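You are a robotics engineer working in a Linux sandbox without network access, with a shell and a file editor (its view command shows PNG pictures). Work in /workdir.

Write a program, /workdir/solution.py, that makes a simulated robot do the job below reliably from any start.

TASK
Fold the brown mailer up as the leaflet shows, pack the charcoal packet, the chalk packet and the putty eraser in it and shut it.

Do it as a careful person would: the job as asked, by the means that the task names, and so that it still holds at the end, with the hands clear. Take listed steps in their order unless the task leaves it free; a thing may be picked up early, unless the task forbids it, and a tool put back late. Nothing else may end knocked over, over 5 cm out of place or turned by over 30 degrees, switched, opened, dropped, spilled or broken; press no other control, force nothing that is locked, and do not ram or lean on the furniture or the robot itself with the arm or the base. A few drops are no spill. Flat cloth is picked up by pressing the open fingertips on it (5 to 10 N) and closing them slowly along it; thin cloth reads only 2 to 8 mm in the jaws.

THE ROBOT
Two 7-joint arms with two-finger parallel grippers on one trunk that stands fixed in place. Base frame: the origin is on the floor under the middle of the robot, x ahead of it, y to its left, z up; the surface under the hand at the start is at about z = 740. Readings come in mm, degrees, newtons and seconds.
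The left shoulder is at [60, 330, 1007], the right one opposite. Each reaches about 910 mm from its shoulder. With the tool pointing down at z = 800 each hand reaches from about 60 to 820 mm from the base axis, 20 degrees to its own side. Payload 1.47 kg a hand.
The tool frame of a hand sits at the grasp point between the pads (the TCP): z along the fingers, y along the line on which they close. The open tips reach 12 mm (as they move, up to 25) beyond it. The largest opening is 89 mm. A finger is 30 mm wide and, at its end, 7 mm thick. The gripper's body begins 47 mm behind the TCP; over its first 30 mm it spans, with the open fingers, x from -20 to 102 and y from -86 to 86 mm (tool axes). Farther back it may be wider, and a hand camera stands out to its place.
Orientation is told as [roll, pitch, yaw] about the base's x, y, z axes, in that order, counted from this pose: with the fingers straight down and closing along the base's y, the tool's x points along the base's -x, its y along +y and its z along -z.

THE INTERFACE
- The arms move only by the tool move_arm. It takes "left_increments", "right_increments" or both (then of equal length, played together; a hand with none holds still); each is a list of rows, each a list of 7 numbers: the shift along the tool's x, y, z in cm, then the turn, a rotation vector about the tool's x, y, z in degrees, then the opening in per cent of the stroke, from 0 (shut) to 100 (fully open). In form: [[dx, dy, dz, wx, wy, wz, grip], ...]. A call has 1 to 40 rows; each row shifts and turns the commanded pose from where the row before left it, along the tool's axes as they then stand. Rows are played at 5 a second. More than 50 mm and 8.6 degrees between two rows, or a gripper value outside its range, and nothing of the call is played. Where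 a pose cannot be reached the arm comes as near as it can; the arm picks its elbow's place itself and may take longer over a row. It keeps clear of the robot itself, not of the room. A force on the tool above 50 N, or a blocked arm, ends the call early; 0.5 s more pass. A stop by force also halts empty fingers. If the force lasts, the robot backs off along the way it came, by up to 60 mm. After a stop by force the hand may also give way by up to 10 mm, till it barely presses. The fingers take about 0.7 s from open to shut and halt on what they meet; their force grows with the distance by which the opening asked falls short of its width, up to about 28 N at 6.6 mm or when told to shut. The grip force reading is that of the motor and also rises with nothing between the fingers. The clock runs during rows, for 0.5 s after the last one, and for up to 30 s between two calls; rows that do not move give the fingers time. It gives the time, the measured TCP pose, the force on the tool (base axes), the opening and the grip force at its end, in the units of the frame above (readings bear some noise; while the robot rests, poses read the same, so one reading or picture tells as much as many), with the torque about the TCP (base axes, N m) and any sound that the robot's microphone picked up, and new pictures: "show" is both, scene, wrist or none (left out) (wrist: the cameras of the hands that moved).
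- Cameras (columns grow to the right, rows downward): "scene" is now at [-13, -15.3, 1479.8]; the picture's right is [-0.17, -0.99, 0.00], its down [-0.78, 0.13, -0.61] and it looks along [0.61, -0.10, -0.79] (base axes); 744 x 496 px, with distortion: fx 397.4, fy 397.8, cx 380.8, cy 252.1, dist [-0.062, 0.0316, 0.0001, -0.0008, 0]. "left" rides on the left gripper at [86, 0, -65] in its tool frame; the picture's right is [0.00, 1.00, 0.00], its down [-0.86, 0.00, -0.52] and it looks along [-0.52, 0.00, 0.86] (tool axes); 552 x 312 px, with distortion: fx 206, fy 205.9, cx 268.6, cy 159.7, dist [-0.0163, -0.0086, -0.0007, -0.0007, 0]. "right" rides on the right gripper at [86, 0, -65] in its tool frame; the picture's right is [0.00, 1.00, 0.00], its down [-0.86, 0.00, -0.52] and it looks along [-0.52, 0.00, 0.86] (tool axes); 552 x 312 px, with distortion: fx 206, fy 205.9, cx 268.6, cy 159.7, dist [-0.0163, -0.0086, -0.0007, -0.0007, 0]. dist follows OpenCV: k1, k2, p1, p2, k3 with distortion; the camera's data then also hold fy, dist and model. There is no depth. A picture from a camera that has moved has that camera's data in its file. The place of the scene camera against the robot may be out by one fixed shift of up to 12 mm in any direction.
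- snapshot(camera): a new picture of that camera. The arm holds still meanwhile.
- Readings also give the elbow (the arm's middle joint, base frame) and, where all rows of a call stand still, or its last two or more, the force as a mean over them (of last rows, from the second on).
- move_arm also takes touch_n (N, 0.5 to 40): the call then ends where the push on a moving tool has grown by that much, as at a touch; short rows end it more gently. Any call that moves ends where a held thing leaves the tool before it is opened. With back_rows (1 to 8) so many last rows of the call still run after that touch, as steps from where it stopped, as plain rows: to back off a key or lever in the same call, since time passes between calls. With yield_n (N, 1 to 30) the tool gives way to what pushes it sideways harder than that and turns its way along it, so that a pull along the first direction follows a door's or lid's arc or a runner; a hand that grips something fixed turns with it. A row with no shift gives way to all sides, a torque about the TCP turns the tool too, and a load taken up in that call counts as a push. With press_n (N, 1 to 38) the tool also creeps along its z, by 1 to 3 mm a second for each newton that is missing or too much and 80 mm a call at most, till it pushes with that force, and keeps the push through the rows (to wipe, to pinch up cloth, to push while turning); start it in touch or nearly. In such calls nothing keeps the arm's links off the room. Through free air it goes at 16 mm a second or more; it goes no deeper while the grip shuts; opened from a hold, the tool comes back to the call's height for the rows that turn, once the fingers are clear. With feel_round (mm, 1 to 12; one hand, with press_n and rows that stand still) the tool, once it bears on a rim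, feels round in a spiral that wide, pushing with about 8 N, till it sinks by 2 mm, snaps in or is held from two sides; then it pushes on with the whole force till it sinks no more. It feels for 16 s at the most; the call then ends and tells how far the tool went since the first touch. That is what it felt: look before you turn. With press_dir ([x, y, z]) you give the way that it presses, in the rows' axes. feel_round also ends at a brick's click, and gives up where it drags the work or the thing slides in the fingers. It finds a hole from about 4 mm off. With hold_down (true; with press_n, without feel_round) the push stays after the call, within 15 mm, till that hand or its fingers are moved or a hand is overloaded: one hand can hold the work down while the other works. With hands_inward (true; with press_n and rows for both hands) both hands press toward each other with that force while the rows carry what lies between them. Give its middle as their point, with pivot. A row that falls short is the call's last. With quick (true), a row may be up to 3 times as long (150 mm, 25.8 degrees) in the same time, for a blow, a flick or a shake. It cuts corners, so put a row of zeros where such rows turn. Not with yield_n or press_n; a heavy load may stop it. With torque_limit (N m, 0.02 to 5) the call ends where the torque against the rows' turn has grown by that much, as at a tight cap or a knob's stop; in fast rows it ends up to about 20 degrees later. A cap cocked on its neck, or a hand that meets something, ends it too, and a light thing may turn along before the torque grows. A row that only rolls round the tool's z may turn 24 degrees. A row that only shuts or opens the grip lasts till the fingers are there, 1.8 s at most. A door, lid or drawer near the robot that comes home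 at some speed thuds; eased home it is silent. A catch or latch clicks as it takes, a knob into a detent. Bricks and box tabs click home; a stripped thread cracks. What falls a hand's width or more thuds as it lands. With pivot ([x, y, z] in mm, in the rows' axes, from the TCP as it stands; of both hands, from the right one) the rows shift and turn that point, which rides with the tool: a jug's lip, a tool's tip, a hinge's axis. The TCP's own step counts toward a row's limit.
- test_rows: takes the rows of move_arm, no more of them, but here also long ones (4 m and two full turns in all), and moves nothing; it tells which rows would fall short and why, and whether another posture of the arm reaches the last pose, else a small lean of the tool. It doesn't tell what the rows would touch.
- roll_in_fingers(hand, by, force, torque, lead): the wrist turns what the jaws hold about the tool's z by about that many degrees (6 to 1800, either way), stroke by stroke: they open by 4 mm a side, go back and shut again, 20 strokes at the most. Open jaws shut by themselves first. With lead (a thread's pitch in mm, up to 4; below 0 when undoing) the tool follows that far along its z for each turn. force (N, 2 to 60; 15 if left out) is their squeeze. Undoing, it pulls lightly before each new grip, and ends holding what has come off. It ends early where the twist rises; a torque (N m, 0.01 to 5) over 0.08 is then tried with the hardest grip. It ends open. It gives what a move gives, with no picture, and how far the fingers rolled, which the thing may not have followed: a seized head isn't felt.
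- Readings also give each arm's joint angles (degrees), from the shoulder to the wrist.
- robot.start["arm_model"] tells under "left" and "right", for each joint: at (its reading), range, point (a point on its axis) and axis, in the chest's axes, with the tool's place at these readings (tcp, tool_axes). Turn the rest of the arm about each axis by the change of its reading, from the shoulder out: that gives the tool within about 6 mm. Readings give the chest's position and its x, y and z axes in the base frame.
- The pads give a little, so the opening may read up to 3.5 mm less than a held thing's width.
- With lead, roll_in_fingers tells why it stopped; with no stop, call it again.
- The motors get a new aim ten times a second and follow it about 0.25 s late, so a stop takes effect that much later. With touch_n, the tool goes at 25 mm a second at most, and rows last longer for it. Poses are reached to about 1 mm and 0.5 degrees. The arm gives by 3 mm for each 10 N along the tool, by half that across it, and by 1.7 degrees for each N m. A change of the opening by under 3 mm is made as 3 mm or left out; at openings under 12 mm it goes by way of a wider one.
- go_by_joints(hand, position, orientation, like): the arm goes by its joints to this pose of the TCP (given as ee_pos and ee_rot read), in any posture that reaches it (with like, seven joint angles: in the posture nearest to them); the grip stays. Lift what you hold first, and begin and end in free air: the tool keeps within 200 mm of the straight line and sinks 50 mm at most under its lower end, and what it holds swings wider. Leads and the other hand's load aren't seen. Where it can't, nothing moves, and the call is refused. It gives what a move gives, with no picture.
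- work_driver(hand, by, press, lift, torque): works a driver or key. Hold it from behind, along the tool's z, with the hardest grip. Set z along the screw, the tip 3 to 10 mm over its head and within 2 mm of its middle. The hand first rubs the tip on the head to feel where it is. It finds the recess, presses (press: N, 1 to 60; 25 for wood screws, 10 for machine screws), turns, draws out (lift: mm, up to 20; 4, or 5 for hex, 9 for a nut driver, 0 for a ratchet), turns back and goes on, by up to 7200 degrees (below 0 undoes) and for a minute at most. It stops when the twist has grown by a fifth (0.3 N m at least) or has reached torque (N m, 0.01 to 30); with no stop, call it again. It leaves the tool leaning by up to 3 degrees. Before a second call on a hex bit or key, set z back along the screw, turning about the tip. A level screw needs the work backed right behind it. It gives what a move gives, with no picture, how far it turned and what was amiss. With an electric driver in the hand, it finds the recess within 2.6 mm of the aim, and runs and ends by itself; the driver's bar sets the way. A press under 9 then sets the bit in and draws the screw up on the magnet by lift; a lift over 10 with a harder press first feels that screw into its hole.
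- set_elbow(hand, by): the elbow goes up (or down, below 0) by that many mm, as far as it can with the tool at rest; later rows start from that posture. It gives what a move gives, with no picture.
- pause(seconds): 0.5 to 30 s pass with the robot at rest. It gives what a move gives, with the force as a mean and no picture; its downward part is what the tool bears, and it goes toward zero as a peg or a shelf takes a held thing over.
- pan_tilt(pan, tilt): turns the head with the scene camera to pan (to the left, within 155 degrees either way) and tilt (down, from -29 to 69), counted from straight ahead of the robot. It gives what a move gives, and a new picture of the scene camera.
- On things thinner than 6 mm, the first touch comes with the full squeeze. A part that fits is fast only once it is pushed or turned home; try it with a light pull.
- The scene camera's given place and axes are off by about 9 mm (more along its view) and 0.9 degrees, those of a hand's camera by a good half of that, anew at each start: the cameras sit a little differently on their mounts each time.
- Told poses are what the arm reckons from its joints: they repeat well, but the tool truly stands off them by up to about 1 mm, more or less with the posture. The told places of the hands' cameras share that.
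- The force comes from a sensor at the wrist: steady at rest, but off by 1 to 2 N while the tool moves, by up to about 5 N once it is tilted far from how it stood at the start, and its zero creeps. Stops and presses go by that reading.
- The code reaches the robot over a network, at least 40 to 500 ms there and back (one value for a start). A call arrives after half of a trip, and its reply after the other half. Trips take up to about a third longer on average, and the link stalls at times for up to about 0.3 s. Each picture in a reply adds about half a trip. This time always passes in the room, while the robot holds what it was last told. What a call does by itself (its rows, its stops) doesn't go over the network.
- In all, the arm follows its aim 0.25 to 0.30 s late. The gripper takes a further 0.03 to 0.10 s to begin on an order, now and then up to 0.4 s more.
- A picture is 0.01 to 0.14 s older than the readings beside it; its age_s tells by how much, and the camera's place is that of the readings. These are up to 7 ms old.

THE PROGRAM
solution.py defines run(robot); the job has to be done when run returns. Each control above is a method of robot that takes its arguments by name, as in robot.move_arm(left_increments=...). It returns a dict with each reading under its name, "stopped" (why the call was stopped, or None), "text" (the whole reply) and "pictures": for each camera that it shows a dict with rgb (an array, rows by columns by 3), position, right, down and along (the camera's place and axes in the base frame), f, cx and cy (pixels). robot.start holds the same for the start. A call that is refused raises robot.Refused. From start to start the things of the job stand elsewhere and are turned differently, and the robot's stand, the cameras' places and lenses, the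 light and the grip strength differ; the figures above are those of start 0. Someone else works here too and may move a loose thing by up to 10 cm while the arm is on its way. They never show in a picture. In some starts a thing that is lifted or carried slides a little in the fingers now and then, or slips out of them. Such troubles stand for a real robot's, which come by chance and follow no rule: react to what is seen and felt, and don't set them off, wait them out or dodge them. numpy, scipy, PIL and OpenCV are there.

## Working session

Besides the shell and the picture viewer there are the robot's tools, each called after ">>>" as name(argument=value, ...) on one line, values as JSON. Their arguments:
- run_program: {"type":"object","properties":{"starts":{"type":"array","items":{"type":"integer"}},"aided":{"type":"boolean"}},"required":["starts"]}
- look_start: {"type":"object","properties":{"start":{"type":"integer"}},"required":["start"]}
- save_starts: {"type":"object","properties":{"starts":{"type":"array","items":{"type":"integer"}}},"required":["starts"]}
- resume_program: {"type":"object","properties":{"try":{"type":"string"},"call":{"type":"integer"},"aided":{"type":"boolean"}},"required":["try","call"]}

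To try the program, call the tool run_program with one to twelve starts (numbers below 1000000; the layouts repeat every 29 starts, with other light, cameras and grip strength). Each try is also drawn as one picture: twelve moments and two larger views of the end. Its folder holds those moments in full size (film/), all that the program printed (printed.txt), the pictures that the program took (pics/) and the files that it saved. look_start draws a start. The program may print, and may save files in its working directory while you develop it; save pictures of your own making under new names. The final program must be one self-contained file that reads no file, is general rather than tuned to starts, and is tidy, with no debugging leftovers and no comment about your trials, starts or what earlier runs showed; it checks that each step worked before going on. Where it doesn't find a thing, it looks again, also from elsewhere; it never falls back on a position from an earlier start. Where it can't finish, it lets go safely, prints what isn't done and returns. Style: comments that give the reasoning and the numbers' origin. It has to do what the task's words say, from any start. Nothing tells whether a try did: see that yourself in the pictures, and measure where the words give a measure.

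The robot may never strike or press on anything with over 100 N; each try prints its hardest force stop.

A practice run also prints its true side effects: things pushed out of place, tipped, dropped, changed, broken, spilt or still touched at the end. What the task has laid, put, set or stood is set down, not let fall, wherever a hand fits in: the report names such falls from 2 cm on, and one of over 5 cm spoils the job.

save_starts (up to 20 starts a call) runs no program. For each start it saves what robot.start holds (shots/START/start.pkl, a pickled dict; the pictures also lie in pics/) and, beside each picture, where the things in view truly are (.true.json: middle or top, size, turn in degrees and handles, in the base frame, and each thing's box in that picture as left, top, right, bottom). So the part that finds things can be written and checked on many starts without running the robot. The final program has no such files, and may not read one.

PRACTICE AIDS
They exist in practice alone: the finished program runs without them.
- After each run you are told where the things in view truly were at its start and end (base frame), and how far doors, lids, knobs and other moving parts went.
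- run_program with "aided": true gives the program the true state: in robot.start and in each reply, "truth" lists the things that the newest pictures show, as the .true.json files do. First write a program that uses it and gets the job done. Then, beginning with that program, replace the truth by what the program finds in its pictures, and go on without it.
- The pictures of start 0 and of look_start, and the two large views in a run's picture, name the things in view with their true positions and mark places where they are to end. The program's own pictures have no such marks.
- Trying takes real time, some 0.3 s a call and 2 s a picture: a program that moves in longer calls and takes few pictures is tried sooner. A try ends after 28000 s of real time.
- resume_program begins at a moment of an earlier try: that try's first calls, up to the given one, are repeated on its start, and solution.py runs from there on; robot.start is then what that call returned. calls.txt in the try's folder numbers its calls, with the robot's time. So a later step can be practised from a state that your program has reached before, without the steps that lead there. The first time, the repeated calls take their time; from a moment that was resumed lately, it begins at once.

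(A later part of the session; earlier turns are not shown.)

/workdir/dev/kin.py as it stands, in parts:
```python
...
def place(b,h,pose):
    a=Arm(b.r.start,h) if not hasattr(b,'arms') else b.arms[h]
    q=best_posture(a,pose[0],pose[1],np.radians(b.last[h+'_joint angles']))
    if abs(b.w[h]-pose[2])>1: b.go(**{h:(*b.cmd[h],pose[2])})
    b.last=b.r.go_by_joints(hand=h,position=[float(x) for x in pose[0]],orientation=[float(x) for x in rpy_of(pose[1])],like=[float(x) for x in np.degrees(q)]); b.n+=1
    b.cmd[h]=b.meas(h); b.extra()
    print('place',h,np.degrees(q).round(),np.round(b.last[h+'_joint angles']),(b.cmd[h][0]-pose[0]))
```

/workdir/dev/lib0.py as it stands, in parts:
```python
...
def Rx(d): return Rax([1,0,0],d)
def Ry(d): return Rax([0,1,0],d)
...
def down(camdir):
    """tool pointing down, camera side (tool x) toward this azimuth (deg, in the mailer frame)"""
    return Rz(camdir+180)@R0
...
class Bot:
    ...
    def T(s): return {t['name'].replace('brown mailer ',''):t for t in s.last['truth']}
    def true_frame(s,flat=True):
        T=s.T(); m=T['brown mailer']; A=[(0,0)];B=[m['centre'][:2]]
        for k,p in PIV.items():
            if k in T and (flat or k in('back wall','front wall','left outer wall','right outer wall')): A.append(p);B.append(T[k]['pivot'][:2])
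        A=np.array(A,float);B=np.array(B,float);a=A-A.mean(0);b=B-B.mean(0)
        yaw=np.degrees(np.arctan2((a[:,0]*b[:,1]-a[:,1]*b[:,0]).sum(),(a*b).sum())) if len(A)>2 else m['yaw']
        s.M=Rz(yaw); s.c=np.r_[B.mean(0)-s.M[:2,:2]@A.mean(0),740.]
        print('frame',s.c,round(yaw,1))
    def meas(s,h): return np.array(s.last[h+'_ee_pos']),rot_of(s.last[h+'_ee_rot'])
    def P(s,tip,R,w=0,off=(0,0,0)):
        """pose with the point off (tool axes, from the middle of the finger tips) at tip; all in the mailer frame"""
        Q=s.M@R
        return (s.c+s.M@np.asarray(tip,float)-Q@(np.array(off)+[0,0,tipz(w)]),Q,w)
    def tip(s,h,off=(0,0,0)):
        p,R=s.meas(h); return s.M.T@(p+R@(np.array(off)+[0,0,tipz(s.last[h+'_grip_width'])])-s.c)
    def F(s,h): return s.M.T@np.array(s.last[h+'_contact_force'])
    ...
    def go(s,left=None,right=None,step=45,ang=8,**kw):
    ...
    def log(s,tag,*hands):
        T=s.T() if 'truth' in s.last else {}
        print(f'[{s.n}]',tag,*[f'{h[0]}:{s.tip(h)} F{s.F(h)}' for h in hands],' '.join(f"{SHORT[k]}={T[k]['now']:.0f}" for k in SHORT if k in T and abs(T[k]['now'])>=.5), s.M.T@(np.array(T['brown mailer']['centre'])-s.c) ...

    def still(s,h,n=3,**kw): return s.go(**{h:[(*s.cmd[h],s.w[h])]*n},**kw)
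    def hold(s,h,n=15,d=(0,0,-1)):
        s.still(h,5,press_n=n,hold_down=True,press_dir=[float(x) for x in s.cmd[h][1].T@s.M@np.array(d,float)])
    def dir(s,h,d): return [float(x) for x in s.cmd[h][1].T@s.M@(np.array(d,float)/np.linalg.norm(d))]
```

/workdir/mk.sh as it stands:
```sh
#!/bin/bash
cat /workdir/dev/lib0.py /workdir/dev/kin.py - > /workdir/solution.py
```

>>> run_program(starts=[27], aided=true)

```text
start 27: the program ran to its end; ended at 37 s after 17 calls; force stops 0; side effects: mailer is still touched; picture: runs/008_start27/film.png
truly, at the start (base frame, mm): brown mailer middle [489.0, 147.0, 741.0], turned -90.0 degrees; charcoal packet middle [591.0, -275.0, 757.0], turned -101.0 degrees; brown mailer inside top [493.0, 147.0, 743.0], turned -90.0 degrees; chalk packet middle [507.0, -254.0, 757.0], turned -104.0 degrees; putty eraser middle [428.0, -234.0, 757.0], turned -107.0 degrees; brown mailer back wall middle [577.0, 147.0, 741.0], turned to -0.0 degrees (shut 90.0, open 0.0); brown mailer left back ear middle [575.0, 260.0, 741.0], turned to 0.0 degrees (shut 90.0, open 0.0); brown mailer left outer wall middle [489.0, 277.0, 741.0], turned to -0.0 degrees (shut 90.0, open 0.0); brown mailer lid middle [663.0, 147.0, 741.0], turned to -0.0 degrees (shut 90.0, open 0.0); brown mailer left lid wing middle [662.0, 256.0, 741.0], turned to 0.0 degrees (shut 90.0, open 0.0); brown mailer left wall top middle [489.0, 317.0, 741.0], turned to 0.0 degrees (shut 90.0, open 0.0); brown mailer front wall middle [401.0, 147.0, 741.0], turned to -0.0 degrees (shut 90.0, open 0.0); brown mailer right back ear middle [575.0, 35.0, 741.0], turned to 0.0 degrees (shut 90.0, open 0.0); brown mailer left front ear middle [402.0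, 260.0, 741.0], turned to -0.0 degrees (shut 90.0, open 0.0); brown mailer right outer wall middle [488.0, 17.0, 741.0], turned to -0.0 degrees (shut 90.0, open 0.0); brown mailer left inner wall middle [489.0, 356.0, 741.0], turned to 0.0 degrees (shut 90.0, open 0.0)
truly, at the end (base frame, mm): brown mailer middle [505.0, 148.0, 741.0], turned -89.0 degrees; charcoal packet middle [591.0, -275.0, 757.0], turned -101.0 degrees; brown mailer inside top [509.0, 148.0, 743.0], turned -89.0 degrees; chalk packet middle [507.0, -254.0, 757.0], turned -104.0 degrees; putty eraser middle [428.0, -234.0, 757.0], turned -107.0 degrees; brown mailer back wall middle [593.0, 149.0, 742.0], turned to 0.0 degrees (shut 90.0, open 0.0); brown mailer front wall middle [418.0, 147.0, 746.0], turned to 7.5 degrees (shut 90.0, open 0.0); brown mailer right back ear middle [592.0, 36.0, 742.0], turned to 0.2 degrees (shut 90.0, open 0.0); brown mailer left back ear middle [590.0, 262.0, 742.0], turned to 0.1 degrees (shut 90.0, open 0.0); brown mailer right front ear middle [420.0, 35.0, 746.0], turned to 0.0 degrees (shut 90.0, open 0.0); brown mailer right outer wall middle [506.0, 18.0, 742.0], turned to 0.4 degrees (shut 90.0, open 0.0); brown mailer lid middle [679.0, 150.0, 742.0], turned to -0.1 degrees (shut 90.0, open 0.0); brown mailer left outer wall middle [504.0, 278.0, 742.0], turned to 0.2 degrees (shut 90.0, open 0.0); brown mailer left front ear middle [418.0, 260.0, 746.0], turned to 0.0 degrees (shut 90.0, open 0.0); brown mailer right wall top middle [507.0, -22.0, 742.0], turned to -0.0 degrees (shut 90.0, open 0.0); brown mailer right lid wing middle [679.0, 41.0, 742.0], turned to 0.0 degrees (shut 90.0, open 0.0)
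truly, parts that move: brown mailer back wall turns from 90 (shut) to 0 (open) degrees: -0 at the start, -0 to 6.7 on the way, 0 at the end; brown mailer left back ear turns from 90 (shut) to 0 (open) degrees: 0 at the start, 0 to 0.1 on the way, 0.1 at the end; brown mailer left outer wall turns from 90 (shut) to 0 (open) degrees: -0 at the start, -0 to 1.4 on the way, 0.2 at the end; brown mailer lid turns from 90 (shut) to 0 (open) degrees: -0 at the start, -0.1 to -0 on the way, -0.1 at the end; brown mailer left lid wing turns from 90 (shut) to 0 (open) degrees: 0 at the start, 0 to 0 on the way, 0 at the end; brown mailer left wall top turns from 90 (shut) to 0 (open) degrees: 0 at the start, 0 to 0 on the way, 0 at the end; brown mailer front wall turns from 90 (shut) to 0 (open) degrees: -0 at the start, -0 to 7.5 on the way, 7.5 at the end; brown mailer right back ear turns from 90 (shut) to 0 (open) degrees: 0 at the start, 0 to 0.2 on the way, 0.2 at the end
frame [488.7 147.2 740. ] -90.1
place left [ 143.  -43. -110.   87.  -26.   99.   35.] [ 142.  -44. -109.   86.  -27.  100.   36.] [ 0.  -0.2  0. ]
place right [ 131.  -27.  -73.  123.  -28.   68. -109.] [ 130.  -26.  -73.  123.  -26.   68. -110.] [0.2 0.1 0.1]
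[5] hold l:[ 1.9 41.1  8.5] F[-4.2 -6.8 21.2]  [0.2 1.3 2. ]
[6] above l:[ 2.2 41.5  8.5] F[-3.4 -5.7 19.2] r:[  29.4 -150.4    9.7] F[0.1 0.  0.1]  [0.2 1.3 2. ]
   > stopped in row 7 (right hand): the force on the tool changed
[7] touch l:[ 2.2 41.5  8.5] F[-3.4 -5.6 19.2] r:[  29.6 -150.7    0.5] F[-0.2 -0.   0.2]  [0.2 1.3 2. ]
[8] up l:[ 2.2 41.6  8.5] F[-3.3 -5.5 19. ] r:[  30.4 -140.3    1.1] F[ 0.1 -0.1  0.3]  [0.2 1.3 2. ]
[9] edge l:[ 2.4 43.1  8.1] F[-1.3 -1.9 18.7] r:[  30.5 -135.3    0.7] F[ 1.4 -6.3  1. ]  [1.2 3.3 2. ]
[10] lift l:[ 2.3 44.   8.3] F[-1.5 -1.6 20.3] r:[  30.8 -134.4    6.2] F[ 2.  -6.2 -0.3] B=2 [1.2 4.3 3. ]
[11] lift l:[ 2.4 44.8  8.2] F[-1.3 -0.8 20. ] r:[  30.7 -133.3   11.9] F[ 2.6 -6.4 -0.1] B=3 F=1 LO=1 RO=1 [1.2 5.3 4. ]
[12] lift l:[ 2.3 44.8  8.2] F[-1.4 -0.4 19.8] r:[  30.6 -132.8   17.8] F[ 1.2 -6.2  0.1] B=5 F=2 LO=1 RO=1 [1.2 5.3 6. ]
[13] lift l:[ 2.3 44.9  8.2] F[-1.6 -0.4 19.9] r:[  30.6 -132.1   24. ] F[ 1.  -6.1 -0.1] B=6 F=3 LO=1 RO=1 [1.2 5.3 7. ]
OFF right 6.8 0.8
[14] -120 l:[ 1.1 48.4  8.3] F[-1.9  6.4 18.6] r:[  29.8 -127.1   29.2] F[  3.8 -16.8   1.9] B=7 F=6 LO=1 RO=1 [0.2 9.3 7. ]
OFF right 5.3 0.5
[15] -105 l:[ 0.9 49.9  7.7] F[-2.6  6.6 21.1] r:[ 30.2 -99.6  35.1] F[-0.1  0.1  0. ] F=8 [-0.8 16.3  1. ]
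OFF right 5.1 0.5
[16] -90 l:[ 0.7 49.8  7.7] F[-1.8  6.9 18.9] r:[ 30.4 -85.   41.6] F[-0.1 -0.1  0.2] F=8 [-0.8 16.3  1. ]
OFF right 5.4 0.6
[17] free l:[ 0.8 49.7  7.7] F[-2.4  7.  19. ] r:[  30.1 -144.4   42.3] F[0.1 0.1 0.2] F=8 [-0.8 16.3  1. ]
```

```bash
cd /workdir; ./mk.sh <<'E'
def run(robot):
    b=Bot(robot); b.true_frame()
    RL=Rx(-35)@down(90); RR=Ry(0)@down(-90)
    place(b,'left',b.P([-70,30,200],RL,88)); place(b,'right',b.P([150,-140,200],RR))
    b.go(left=b.P([0,-35,6+15*.57],RL,88))
    b.hold('left',25); b.log('hold','left')
    b.go(right=[b.P([20,-150,120],RR),b.P([20,-150,10],RR)])
    b.go(right=b.P([20,-150,-5],RR),touch_n=2,step=2)
    z=b.tip('right')[2]+0.5
    b.go(right=b.P([20,-141,z],RR))
    b.still('right',5,press_n=5,press_dir=b.dir('right',[0,1,0]),show='wrist'); b.log('edge','left','right')
    for k in range(5):
        t=b.tip('right')
        b.go(right=b.P(t+[0,0,8],RR),step=2,press_n=5,press_dir=b.dir('right',[0,1,0]),show='wrist'); b.log('lift','left','right')
    b.go(right=b.P(b.tip('right')+[0,-25,0],RR),show='both'); b.log('free','left','right')
    RR=Rx(30)@down(-90)
    off=(-15,0,0)
    b.go(right=[b.P([20,-150,60],RR,0,off),b.P([20,-135,18],RR,0,off)]); 
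    for a in [30,45,60,75,90,105]:
        pt=lambda a:[20,-50-50*np.cos(np.radians(a)),1.5+50*np.sin(np.radians(a))]
        b.go(right=[b.P(pt(x),RR,0,off) for x in np.arange(22,a+1,4)],step=5); b.still('right',show='both'); b.log(a,'right')
        b.go(right=[b.P(pt(x),RR,0,off) for x in np.arange(a,21,-8)],step=8); b.still('right',show='both'); b.log('free','right')
E
```

```text
(no output)
```

>>> run_program(starts=[27], aided=true)

```text
start 27: the program ran to its end; ended at 83 s after 40 calls; force stops 0; side effects: mailer is still touched; picture: runs/009_start27/film.png
truly, at the start (base frame, mm): brown mailer middle [489.0, 147.0, 741.0], turned -90.0 degrees; charcoal packet middle [591.0, -275.0, 757.0], turned -101.0 degrees; brown mailer inside top [493.0, 147.0, 743.0], turned -90.0 degrees; chalk packet middle [507.0, -254.0, 757.0], turned -104.0 degrees; putty eraser middle [428.0, -234.0, 757.0], turned -107.0 degrees; brown mailer back wall middle [577.0, 147.0, 741.0], turned to -0.0 degrees (shut 90.0, open 0.0); brown mailer left back ear middle [575.0, 260.0, 741.0], turned to 0.0 degrees (shut 90.0, open 0.0); brown mailer left outer wall middle [489.0, 277.0, 741.0], turned to -0.0 degrees (shut 90.0, open 0.0); brown mailer lid middle [663.0, 147.0, 741.0], turned to -0.0 degrees (shut 90.0, open 0.0); brown mailer left lid wing middle [662.0, 256.0, 741.0], turned to 0.0 degrees (shut 90.0, open 0.0); brown mailer left wall top middle [489.0, 317.0, 741.0], turned to 0.0 degrees (shut 90.0, open 0.0); brown mailer front wall middle [401.0, 147.0, 741.0], turned to -0.0 degrees (shut 90.0, open 0.0); brown mailer right back ear middle [575.0, 35.0, 741.0], turned to 0.0 degrees (shut 90.0, open 0.0); brown mailer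 left front ear middle [402.0, 260.0, 741.0], turned to -0.0 degrees (shut 90.0, open 0.0); brown mailer right outer wall middle [488.0, 17.0, 741.0], turned to -0.0 degrees (shut 90.0, open 0.0); brown mailer left inner wall middle [489.0, 356.0, 741.0], turned to 0.0 degrees (shut 90.0, open 0.0)
truly, at the end (base frame, mm): brown mailer middle [492.0, 147.0, 741.0], turned -90.0 degrees; charcoal packet middle [591.0, -275.0, 757.0], turned -101.0 degrees; brown mailer inside top [496.0, 147.0, 743.0], turned -90.0 degrees; chalk packet middle [507.0, -254.0, 757.0], turned -104.0 degrees; putty eraser middle [428.0, -234.0, 757.0], turned -107.0 degrees; brown mailer front wall middle [404.0, 146.0, 742.0], turned to 0.2 degrees (shut 90.0, open 0.0); brown mailer right front ear middle [405.0, 34.0, 742.0], turned to 0.0 degrees (shut 90.0, open 0.0); brown mailer back wall middle [580.0, 147.0, 741.0], turned to -0.0 degrees (shut 90.0, open 0.0); brown mailer left front ear middle [405.0, 259.0, 742.0], turned to 0.0 degrees (shut 90.0, open 0.0); brown mailer right outer wall middle [492.0, 17.0, 742.0], turned to 0.0 degrees (shut 90.0, open 0.0); brown mailer left outer wall middle [491.0, 277.0, 742.0], turned to 0.0 degrees (shut 90.0, open 0.0); brown mailer right back ear middle [578.0, 34.0, 742.0], turned to 0.0 degrees (shut 90.0, open 0.0); brown mailer left back ear middle [578.0, 260.0, 742.0], turned to 0.0 degrees (shut 90.0, open 0.0); brown mailer right wall top middle [492.0, -23.0, 742.0], turned to -0.0 degrees (shut 90.0, open 0.0); brown mailer left wall top middle [491.0, 316.0, 742.0], turned to -0.0 degrees (shut 90.0, open 0.0); brown mailer lid middle [666.0, 147.0, 741.0], turned to -0.0 degrees (shut 90.0, open 0.0)
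truly, parts that move: brown mailer back wall turns from 90 (shut) to 0 (open) degrees: -0 at the start, -0 to -0 on the way, -0 at the end; brown mailer left back ear turns from 90 (shut) to 0 (open) degrees: 0 at the start, 0 to 0 on the way, 0 at the end; brown mailer left outer wall turns from 90 (shut) to 0 (open) degrees: -0 at the start, -0 to -0 on the way, 0 at the end; brown mailer lid turns from 90 (shut) to 0 (open) degrees: -0 at the start, -0 to -0 on the way, -0 at the end; brown mailer left lid wing turns from 90 (shut) to 0 (open) degrees: 0 at the start, 0 to 0 on the way, 0 at the end; brown mailer left wall top turns from 90 (shut) to 0 (open) degrees: 0 at the start, 0 to 0 on the way, -0 at the end; brown mailer front wall turns from 90 (shut) to 0 (open) degrees: -0 at the start, -0 to 5.1 on the way, 0.2 at the end; brown mailer right back ear turns from 90 (shut) to 0 (open) degrees: 0 at the start, 0 to 0 on the way, 0 at the end
frame [488.7 147.2 740. ] -90.1
place left [-24.  45.  55.  73. -19. 110.  30.] [-22.  44.  52.  73. -17. 109.  29.] [ 0.4 -0.   0.4]
place right [ 131.  -27.  -73.  123.  -28.   68. -109.] [ 130.  -26.  -73.  123.  -26.   68. -110.] [-0.2 -0.1  0. ]
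[5] hold l:[  1.2 -36.6  11. ] F[-6.4 -7.3 24.6]  [0.2 0.3 1. ]
   > stopped in row 8 (right hand): the force on the tool changed
[9] edge l:[  1.9 -34.6  11.1] F[-4.6 -5.5 25.4] r:[  20.2 -138.4   -0.9] F[ 1.3 -3.9  1.2]  [0.2 1.3 1. ]
[10] lift l:[  2.1 -34.3  11. ] F[-4.1 -4.6 24.9] r:[  20.1 -137.7    5.9] F[ 0.9 -3.8 -1. ] F=5 [0.2 2.3 1. ]
[11] lift l:[  2.4 -34.   10.8] F[-2.4 -3.4 23.7] r:[  20.3 -131.6   15.2] F[0.1 0.2 0. ]  [0.2 2.3 1. ]
[12] lift l:[  2.4 -34.   10.8] F[-2.4 -3.3 23.7] r:[  20.5 -120.    23.4] F[ 0.  -0.2  0.1]  [0.2 2.3 1. ]
[13] lift l:[  2.4 -34.   10.8] F[-2.2 -3.5 23.7] r:[  20.5 -109.    31.4] F[ 0.1 -0.1  0.2]  [0.2 2.3 1. ]
[14] lift l:[  2.5 -34.   10.8] F[-2.1 -3.4 23.6] r:[ 20.5 -97.3  39.3] F[0.1 0.  0.1]  [0.2 2.3 1. ]
[15] free l:[  2.5 -34.   10.8] F[-2.2 -3.4 23.6] r:[  21.8 -121.9   39.3] F[0.3 0.1 0. ]  [0.2 2.3 1. ]
[18] 30 r:[  20.  -106.3   18.8] F[ 0.2 -0.3  0.6]  [0.2 2.3 1. ]
[20] free r:[  20.2 -109.1   12.4] F[0.3 0.  0.6]  [0.2 2.3 1. ]
[22] 45 r:[  20.4 -100.6   27.4] F[ 0.3 -0.3  0.5]  [0.2 2.3 1. ]
[24] free r:[  20.3 -106.7   18.3] F[ 0.4 -0.3  0.6]  [0.2 2.3 1. ]
[26] 60 r:[ 20.3 -89.8  36.2] F[ 0.3 -0.4  0.4]  [0.2 2.3 1. ]
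[28] free r:[  20.2 -106.9   17.2] F[ 0.3 -0.2  0.6]  [0.2 2.3 1. ]
[30] 75 r:[ 20.  -76.3  41.9] F[ 0.4 -0.4  0.6]  [0.2 2.3 1. ]
[32] free r:[  19.7 -107.3   16.3] F[ 0.4 -0.3  0.7]  [0.2 2.3 1. ]
[34] 90 r:[ 20.  -63.   43.7] F[ 0.4 -0.3  0.5]  [0.2 3.3 1. ]
[36] free r:[  19.9 -107.4   15.8] F[ 0.4 -0.2  0.5]  [0.2 3.3 1. ]
[38] 105 r:[ 19.8 -51.7  42.9] F[ 0.2 -0.4  0.6]  [0.2 3.3 1. ]
[40] free r:[  20.2 -107.6   15.3] F[ 0.2 -0.4  0.7]  [0.2 3.3 1. ]
```

```bash
cd /workdir; ./mk.sh <<'E'
def run(robot):
    b=Bot(robot); b.true_frame()
    RL=Rx(-35)@down(90); RR=Rx(6)@down(0)
    place(b,'left',b.P([-70,30,200],RL,88)); place(b,'right',b.P([170,-100,200],RR,88))
    b.go(left=b.P([-35,-35,6+15*.57],RL,88))
    b.hold('left',25); b.log('hold','left')
    off=(0,44*np.sign(RR[1,1])*-1,0)
    P=lambda t,R=RR:b.P(t,R,88,off)
    U=75
    b.go(right=[P([U,-135,120]),P([U,-135,10])])
    b.go(right=P([U,-135,-5]),touch_n=2,step=2); print(b.tip('right',off))
    z=b.tip('right',off)[2]+0.3
    b.go(right=P([U,-126,z]))
    b.still('right',5,press_n=6,press_dir=b.dir('right',[0,1,0]),show='wrist'); b.log('edge','left','right'); print(b.tip('right',off))
    for k in range(5):
        t=b.tip('right',off)
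        b.go(right=P(t+[0,0,8]),step=2,press_n=6,press_dir=b.dir('right',[0,1,0]),show='wrist'); b.log('lift','left','right'); print(b.tip('right',off))
    b.go(right=P(b.tip('right',off)+[0,-25,0]),show='both'); b.log('free','left','right')
E
```

```text
(no output)
```

>>> run_program(starts=[27], aided=true)

```text
start 27: the program ran to its end; ended at 32 s after 14 calls; force stops 0; side effects: mailer is still touched; picture: runs/010_start27/film.png
truly, at the start (base frame, mm): brown mailer middle [489.0, 147.0, 741.0], turned -90.0 degrees; charcoal packet middle [591.0, -275.0, 757.0], turned -101.0 degrees; brown mailer inside top [493.0, 147.0, 743.0], turned -90.0 degrees; chalk packet middle [507.0, -254.0, 757.0], turned -104.0 degrees; putty eraser middle [428.0, -234.0, 757.0], turned -107.0 degrees; brown mailer back wall middle [577.0, 147.0, 741.0], turned to -0.0 degrees (shut 90.0, open 0.0); brown mailer left back ear middle [575.0, 260.0, 741.0], turned to 0.0 degrees (shut 90.0, open 0.0); brown mailer left outer wall middle [489.0, 277.0, 741.0], turned to -0.0 degrees (shut 90.0, open 0.0); brown mailer lid middle [663.0, 147.0, 741.0], turned to -0.0 degrees (shut 90.0, open 0.0); brown mailer left lid wing middle [662.0, 256.0, 741.0], turned to 0.0 degrees (shut 90.0, open 0.0); brown mailer left wall top middle [489.0, 317.0, 741.0], turned to 0.0 degrees (shut 90.0, open 0.0); brown mailer front wall middle [401.0, 147.0, 741.0], turned to -0.0 degrees (shut 90.0, open 0.0); brown mailer right back ear middle [575.0, 35.0, 741.0], turned to 0.0 degrees (shut 90.0, open 0.0); brown mailer left front ear middle [402.0, 260.0, 741.0], turned to -0.0 degrees (shut 90.0, open 0.0); brown mailer right outer wall middle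 [488.0, 17.0, 741.0], turned to -0.0 degrees (shut 90.0, open 0.0); brown mailer left inner wall middle [489.0, 356.0, 741.0], turned to 0.0 degrees (shut 90.0, open 0.0)
truly, at the end (base frame, mm): brown mailer middle [489.0, 147.0, 741.0], turned -90.0 degrees; charcoal packet middle [591.0, -275.0, 757.0], turned -101.0 degrees; brown mailer inside top [493.0, 147.0, 743.0], turned -90.0 degrees; chalk packet middle [507.0, -254.0, 757.0], turned -104.0 degrees; putty eraser middle [428.0, -234.0, 757.0], turned -107.0 degrees; brown mailer front wall middle [401.0, 147.0, 741.0], turned to 0.0 degrees (shut 90.0, open 0.0); brown mailer right front ear middle [402.0, 35.0, 742.0], turned to 0.0 degrees (shut 90.0, open 0.0); brown mailer right outer wall middle [489.0, 17.0, 742.0], turned to 0.0 degrees (shut 90.0, open 0.0); brown mailer left front ear middle [403.0, 260.0, 742.0], turned to 0.0 degrees (shut 90.0, open 0.0); brown mailer left outer wall middle [489.0, 277.0, 741.0], turned to 0.0 degrees (shut 90.0, open 0.0); brown mailer right wall top middle [489.0, -23.0, 742.0], turned to -0.0 degrees (shut 90.0, open 0.0); brown mailer back wall middle [577.0, 147.0, 741.0], turned to -0.0 degrees (shut 90.0, open 0.0); brown mailer left wall top middle [489.0, 317.0, 742.0], turned to -0.0 degrees (shut 90.0, open 0.0); brown mailer left back ear middle [576.0, 260.0, 742.0], turned to 0.0 degrees (shut 90.0, open 0.0); brown mailer right back ear middle [575.0, 34.0, 742.0], turned to 0.0 degrees (shut 90.0, open 0.0); brown mailer right inner wall middle [489.0, -62.0, 742.0], turned to -0.0 degrees (shut 90.0, open 0.0)
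truly, parts that move: brown mailer back wall turns from 90 (shut) to 0 (open) degrees: -0 at the start, -0 to -0 on the way, -0 at the end; brown mailer left back ear turns from 90 (shut) to 0 (open) degrees: 0 at the start, 0 to 0 on the way, 0 at the end; brown mailer left outer wall turns from 90 (shut) to 0 (open) degrees: -0 at the start, -0 to -0 on the way, 0 at the end; brown mailer lid turns from 90 (shut) to 0 (open) degrees: -0 at the start, -0 to -0 on the way, -0 at the end; brown mailer left lid wing turns from 90 (shut) to 0 (open) degrees: 0 at the start, 0 to 0 on the way, 0 at the end; brown mailer left wall top turns from 90 (shut) to 0 (open) degrees: 0 at the start, 0 to 0 on the way, -0 at the end; brown mailer front wall turns from 90 (shut) to 0 (open) degrees: -0 at the start, -0 to -0 on the way, 0 at the end; brown mailer right back ear turns from 90 (shut) to 0 (open) degrees: 0 at the start, 0 to 0 on the way, 0 at the end
frame [488.7 147.2 740. ] -90.1
place left [-24.  45.  55.  73. -19. 110.  30.] [-22.  44.  52.  73. -17. 110.  29.] [ 0.1 -0.6  0.4]
place right [107. -12. -59. 127. -18.  57. 148.] [ 99. -10. -52. 127. -14.  56. 145.] [ 0.1 -0.1 -0.1]
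[4] hold l:[-34.9 -35.5  11. ] F[-5.3 -8.  25. ]  [0.2 0.3 1. ]
   > stopped in row 7 (right hand): the force on the tool changed
[  75.  -135.3   -0.1]
[8] edge l:[-34.7 -35.3  10.9] F[-3.7 -7.6 24.1] r:[ 74.  -75.9   6.8] F[ 0.8 -2.4  4.3]  [0.2 0.3 1. ]
[  74.1 -119.7    2.3]
[9] lift l:[-34.6 -35.2  10.9] F[-3.7 -7.6 24.1] r:[ 75.  -66.3  13.8] F[0.1 0.1 0.2]  [0.2 0.3 1. ]
[  74.7 -110.     9. ]
[10] lift l:[-34.6 -35.2  10.9] F[-4.  -8.  24.8] r:[ 75.1 -53.4  22.1] F[ 0.1 -0.1  0.2]  [0.2 0.3 1. ]
[ 75.2 -97.1  17.3]
[11] lift l:[-34.6 -35.2  10.9] F[-3.8 -7.9 24.7] r:[ 75.1 -41.1  29.5] F[ 0.  -0.2  0.3]  [0.2 0.3 1. ]
[ 75.3 -84.9  25. ]
[12] lift l:[-34.6 -35.1  10.9] F[-3.8 -8.  24.5] r:[ 74.3 -28.3  38.2] F[-0.1 -0.1  0.4]  [0.2 0.3 1. ]
[ 74.5 -72.1  33.7]
[13] lift l:[-34.5 -35.1  10.9] F[-3.9 -7.6 24.1] r:[ 75.5 -15.5  47. ] F[ 0.1 -0.1  0.2]  [0.2 0.3 1. ]
[ 75.3 -59.2  42.2]
[14] free l:[-34.5 -35.1  10.9] F[-3.8 -7.9 24.6] r:[ 74.4 -40.3  46.8] F[-0.1 -0.   0.2]  [0.2 0.3 1. ]
```

```bash
cd /workdir; ./mk.sh <<'E'
def run(robot):
    b=Bot(robot); b.true_frame()
    RL=Rx(-35)@down(90); RR=down(-90)
    place(b,'left',b.P([-70,30,200],RL,88)); place(b,'right',b.P([170,-100,200],RR))
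    b.go(left=b.P([-35,-35,6+15*.57],RL,88))
    b.hold('left',25); b.log('hold','left')
    def trial(tag,R,w,off,N,rot,U=60,amax=16):
        P=lambda t,R=R:b.P(t,R,w,off)
        b.go(right=[P([U,-135,50]),P([U,-135,6])])
        b.still('right',4,press_n=3,press_dir=b.dir('right',[0,0,-1])); z=b.tip('right',off)[2]
        b.go(right=P([U,-126,z+0.3])); F0=b.F('right')
        b.still('right',4,press_n=N,press_dir=b.dir('right',[0,1,0])); t=b.tip('right',off); F1=b.F('right')
        H=np.array([U,-51.5,1.5])
        b.go(right=[P(H+Rx(-a)@(t-H),Rx(-a*rot)@R) for a in np.arange(2,amax+1,2)],press_n=N,press_dir=b.dir('right',[0,1,0]),show='wrist')
        print(tag,'z',round(z,1),F0,t,F1,'->',b.tip('right',off),b.F('right'),b.T()['front wall']['now'])
        b.go(right=P(b.tip('right',off)+[0,-15,10]),show='wrist'); print('     rest',b.T()['front wall']['now'])
    trial('side0 rot',down(-90),0,(-15,0,0),5,1)
    trial('side-5',Rx(-5)@down(-90),0,(-15,0,0),5,0)
    trial('side-10',Rx(-10)@down(-90),0,(-15,0,0),8,0)
    trial('side-10 rot',Rx(-10)@down(-90),0,(-15,0,0),8,.5)
    b.go(right=b.P([100,-150,100],down(-90)))
    place(b,'right',b.P([120,-150,150],down(0)))
    s=np.sign(down(0)[1,1])
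    trial('back',down(0),0,(0,7*s,0),5,0)
    trial('back+10',Rx(8)@down(0),0,(0,7*s,0),5,0)
    trial('pad2.5',Rx(2.5)@down(0),88,(0,-44*s,0),5,0,75)
    trial('pad2.5',Rx(2.5)@down(0),88,(0,-44*s,0),3,0,75)
    R=down(0)
    for p in ([150,-165,0],[120,0,3]):
        p=np.array(p,float)
        b.go(right=[b.P(p+[0,0,40],R),b.P(p+[0,0,4],R)])
        b.still('right',4,press_n=5,press_dir=b.dir('right',[0,0,-1]))
        for k in range(2):
            b.go(right=b.P(b.tip('right')+[10,0,0],R),step=2,press_n=5,press_dir=b.dir('right',[0,0,-1])); b.log('drag','right')
        b.go(right=b.P(b.tip('right')+[0,0,40],R))
E
```

```text
(no output)
```

>>> run_program(starts=[27], aided=true)

```text
start 27: the program ran to its end; ended at 108 s after 65 calls; force stops 0; side effects: mailer is still touched; picture: runs/011_start27/film.png
truly, at the start (base frame, mm): brown mailer middle [489.0, 147.0, 741.0], turned -90.0 degrees; charcoal packet middle [591.0, -275.0, 757.0], turned -101.0 degrees; brown mailer inside top [493.0, 147.0, 743.0], turned -90.0 degrees; chalk packet middle [507.0, -254.0, 757.0], turned -104.0 degrees; putty eraser middle [428.0, -234.0, 757.0], turned -107.0 degrees; brown mailer back wall middle [577.0, 147.0, 741.0], turned to -0.0 degrees (shut 90.0, open 0.0); brown mailer left back ear middle [575.0, 260.0, 741.0], turned to 0.0 degrees (shut 90.0, open 0.0); brown mailer left outer wall middle [489.0, 277.0, 741.0], turned to -0.0 degrees (shut 90.0, open 0.0); brown mailer lid middle [663.0, 147.0, 741.0], turned to -0.0 degrees (shut 90.0, open 0.0); brown mailer left lid wing middle [662.0, 256.0, 741.0], turned to 0.0 degrees (shut 90.0, open 0.0); brown mailer left wall top middle [489.0, 317.0, 741.0], turned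 to 0.0 degrees (shut 90.0, open 0.0); brown mailer front wall middle [401.0, 147.0, 741.0], turned to -0.0 degrees (shut 90.0, open 0.0); brown mailer right back ear middle [575.0, 35.0, 741.0], turned to 0.0 degrees (shut 90.0, open 0.0); brown mailer left front ear middle [402.0, 260.0, 741.0], turned to -0.0 degrees (shut 90.0, open 0.0); brown mailer right outer wall middle [488.0, 17.0, 741.0], turned to -0.0 degrees (shut 90.0, open 0.0); brown mailer left inner wall middle [489.0, 356.0, 741.0], turned to 0.0 degrees (shut 90.0, open 0.0)
truly, at the end (base frame, mm): brown mailer middle [496.0, 148.0, 741.0], turned -88.0 degrees; charcoal packet middle [591.0, -275.0, 757.0], turned -101.0 degrees; brown mailer inside top [500.0, 148.0, 743.0], turned -88.0 degrees; chalk packet middle [507.0, -254.0, 757.0], turned -104.0 degrees; putty eraser middle [428.0, -234.0, 757.0], turned -107.0 degrees; brown mailer right outer wall middle [501.0, 18.0, 741.0], turned to -0.0 degrees (shut 90.0, open 0.0); brown mailer front wall middle [408.0, 144.0, 742.0], turned to 0.3 degrees (shut 90.0, open 0.0); brown mailer right wall top middle [503.0, -22.0, 742.0], turned to 0.0 degrees (shut 90.0, open 0.0); brown mailer right inner wall middle [505.0, -61.0, 742.0], turned to -0.0 degrees (shut 90.0, open 0.0); brown mailer left front ear middle [405.0, 257.0, 742.0], turned to 0.0 degrees (shut 90.0, open 0.0); brown mailer right front ear middle [414.0, 32.0, 742.0], turned to 0.0 degrees (shut 90.0, open 0.0); brown mailer left outer wall middle [491.0, 278.0, 742.0], turned to 0.0 degrees (shut 90.0, open 0.0); brown mailer right back ear middle [587.0, 39.0, 742.0], turned to 0.0 degrees (shut 90.0, open 0.0); brown mailer back wall middle [584.0, 152.0, 741.0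], turned to -0.0 degrees (shut 90.0, open 0.0); brown mailer left wall top middle [489.0, 318.0, 742.0], turned to -0.0 degrees (shut 90.0, open 0.0); brown mailer left back ear middle [578.0, 264.0, 742.0], turned to 0.0 degrees (shut 90.0, open 0.0)
truly, parts that move: brown mailer back wall turns from 90 (shut) to 0 (open) degrees: -0 at the start, -0 to -0 on the way, -0 at the end; brown mailer left back ear turns from 90 (shut) to 0 (open) degrees: 0 at the start, 0 to 0 on the way, 0 at the end; brown mailer left outer wall turns from 90 (shut) to 0 (open) degrees: -0 at the start, -0 to -0 on the way, 0 at the end; brown mailer lid turns from 90 (shut) to 0 (open) degrees: -0 at the start, -0 to -0 on the way, -0 at the end; brown mailer left lid wing turns from 90 (shut) to 0 (open) degrees: 0 at the start, 0 to 0 on the way, 0 at the end; brown mailer left wall top turns from 90 (shut) to 0 (open) degrees: 0 at the start, 0 to 0 on the way, -0 at the end; brown mailer front wall turns from 90 (shut) to 0 (open) degrees: -0 at the start, -0 to 1 on the way, 0.3 at the end; brown mailer right back ear turns from 90 (shut) to 0 (open) degrees: 0 at the start, 0 to 0 on the way, 0 at the end
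frame [488.7 147.2 740. ] -90.1
place left [-24.  45.  55.  73. -19. 110.  30.] [-23.  44.  52.  74. -17. 109.  29.] [0.2 0.1 0.2]
place right [ 136.  -37.  -78.  119.  -38.   74. -107.] [ 135.  -36.  -78.  119.  -37.   73. -108.] [-0.1  0.3 -0.2]
[5] hold l:[-34.1 -35.9  11.1] F[-3.6 -7.5 24.6]  [0.2 0.3 1. ]
side0 rot z 0.6 [-0.1 -0.   0.1] [  59.4 -121.3    1.4] [ 1.3 -3.4  0.1] -> [  59.  -108.9   19. ] [-0.1 -0.   0. ] 1.0
     rest 1.0
side-5 z 1.1 [ 0.  -0.1  0.2] [  59.7 -120.2    0.7] [ 0.4 -3.5  0.2] -> [  60.3 -112.3   20.3] [0. 0. 0.] 0.0
     rest 0.0
side-10 z 1.1 [ 0.1  0.1 -0.3] [  59.6 -118.8    1.2] [ 2.2 -6.9  2.1] -> [ 59.6 -94.5  20.3] [-0.1  0.1 -0.1] 0.3
     rest 0.3
side-10 rot z 0.8 [-0.   0.1  0. ] [  60.4 -117.2    0.4] [ 0.5 -4.7  0.3] -> [  60.  -101.8   18.8] [ 0.1  0.1 -0.2] 0.3
     rest 0.3
place right [139.  11. -89. 125.  13.  55. 132.] [138.  12. -89. 125.  15.  56. 131.] [ 0.1 -0.6 -0.1]
back z 1.5 [0.4 0.4 0.2] [  60.  -117.6    1.9] [-0.1  0.1  0.2] -> [ 59.9 -98.   20. ] [-0.1 -0.1  0.1] 0.3
     rest 0.3
back+10 z 1.7 [ 0.1 -0.1  0.4] [  60.  -117.5    1.3] [ 0.  -0.2  0.3] -> [ 60.1 -98.   20.4] [ 0.  -0.3  0.3] 0.3
     rest 0.3
pad2.5 z 0.2 [-0.1 -0.2  0.2] [  74.2 -117.3    1. ] [-0.1 -0.2  0.2] -> [ 74.9 -98.1  18.7] [ 0.  -0.1  0.1] 0.3
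     rest 0.3
pad2.5 z 1.1 [ 0.  -0.2  0.2] [  75.7 -120.8    1.2] [ 0.  -0.2  0.2] -> [  75.3 -107.5   19.8] [0.  0.  0.1] 0.3
     rest 0.3
[58] drag r:[ 157.8 -166.2   -8.6] F[-3.2 -2.7  4.1]  [-0.8  7.3  1. ]
[59] drag r:[ 167.6 -166.3   -8.6] F[-3.4 -2.8  4.8]  [-0.8  7.3  1. ]
OFF right 3.8 0.7
[63] drag r:[130.9   1.3   1.9] F[-2.2  0.2  4.2]  [-0.8  7.3  1. ]
[64] drag r:[140.8   1.3   1.9] F[-2.6 -0.3  4.2]  [-0.8  7.3  1. ]
OFF right 3.9 0.3
```

```bash
cd /workdir; ls runs/009_start27/pics/*right.png runs/010_start27/pics/*right.png | head -30; python3 -c "
import cv2,numpy as np,glob
f=sorted(glob.glob('runs/009_start27/pics/*right.png'))[1:4]
a=[cv2.resize(cv2.imread(x)[150:312,190:350],None,fx=3,fy=3,interpolation=cv2.INTER_CUBIC) for x in f]
f=sorted(glob.glob('runs/010_start27/pics/*right.png'))[1:2]
b=cv2.imread(f[0])[150:312,30:510]
b=cv2.resize(b,None,fx=3,fy=3,interpolation=cv2.INTER_CUBIC)
im=np.vstack([np.hstack(a),b]); im=(255*(im/255.)**0.6).astype(np.uint8)
cv2.imwrite('/tmp/a.png',im)
"
```

```text
runs/009_start27/pics/000_right.png
runs/009_start27/pics/012_right.png
runs/009_start27/pics/013_right.png
runs/009_start27/pics/014_right.png
runs/009_start27/pics/016_right.png
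runs/009_start27/pics/017_right.png
runs/009_start27/pics/018_right.png
runs/009_start27/pics/020_right.png
runs/009_start27/pics/023_right.png
runs/009_start27/pics/025_right.png
runs/009_start27/pics/027_right.png
runs/009_start27/pics/029_right.png
runs/009_start27/pics/031_right.png
runs/009_start27/pics/033_right.png
runs/009_start27/pics/035_right.png
runs/009_start27/pics/037_right.png
runs/009_start27/pics/039_right.png
runs/009_start27/pics/041_right.png
runs/009_start27/pics/044_right.png
runs/009_start27/pics/046_right.png
runs/010_start27/pics/000_right.png
runs/010_start27/pics/010_right.png
runs/010_start27/pics/011_right.png
runs/010_start27/pics/013_right.png
runs/010_start27/pics/014_right.png
runs/010_start27/pics/015_right.png
runs/010_start27/pics/017_right.png
runs/010_start27/pics/018_right.png
```

View /tmp/a.png

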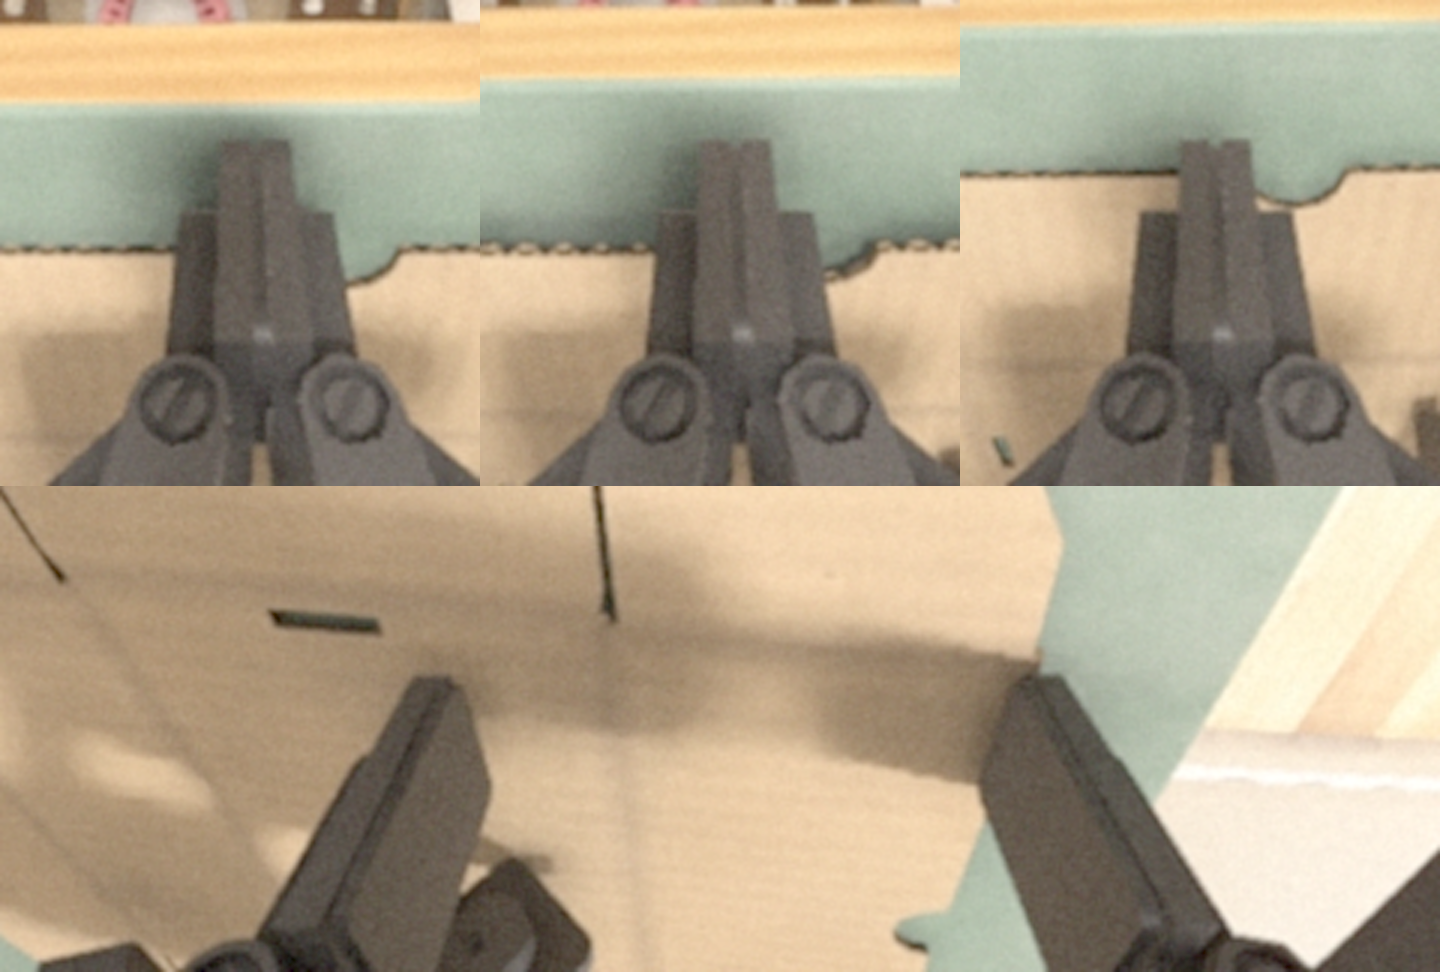

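```bash
cd /workdir; sed -i "s/        print('frame',s.c,round(yaw,1))/        if flat==True: print('frame',s.c,round(yaw,1))/" dev/lib0.py; ./mk.sh <<'E'
def run(robot):
    b=Bot(robot); b.true_frame()
    RL=Rx(-35)@down(90); RR=down(0)
    place(b,'left',b.P([-70,30,200],RL,88)); place(b,'right',b.P([170,-100,200],RR))
    b.go(left=b.P([-35,-35,6+15*.57],RL,88))
    b.hold('left',30); b.log('hold','left')
    def trial(tag,R,w,off,N,rot,U=60,amax=15):
        P=lambda t,R=R:b.P(t,R,w,off)
        b.go(right=[P([U,-129,50]),P([U,-129,5])],show='wrist'); b.true_frame(2)
        b.still('right',6,press_n=3,press_dir=b.dir('right',[0,0,-1])); t0=b.tip('right',off); F0=b.F('right')
        b.still('right',10,press_n=N,press_dir=b.dir('right',[0,1,0])); t=b.tip('right',off); F1=b.F('right')
        H=np.array([U,-51.5,1.5])
        print(tag,t0,F0,t,F1)
        for a in (3,6,10,15):
            d=Rx(-a)@(t-H); cur=b.tip('right',off)
            b.go(right=P([U,cur[1]+.3,H[2]+d[2]],Rx(-a*rot)@R),step=1.5,press_n=N,press_dir=b.dir('right',[0,1,0]),show='wrist')
            f=b.T()['front wall']['now']; print('    ',a,b.tip('right',off),b.F('right'),f)
            if f<a/3: break
        b.go(right=P(b.tip('right',off)+[0,-15,10]),show='wrist'); print('     rest',b.T()['front wall']['now'])
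    s=np.sign(down(0)[1,1])
    trial('back',down(0),0,(0,7*s,0),5,0)
    trial('back-8',Rx(-8)@down(0),0,(0,7*s,0),6,0)
    trial('back+5',Rx(5)@down(0),0,(0,7*s,0),6,0)
    trial('pad2.5',Rx(2.5)@down(0),88,(0,-44*s,0),5,0,75)
E
```

```text
(no output)
```

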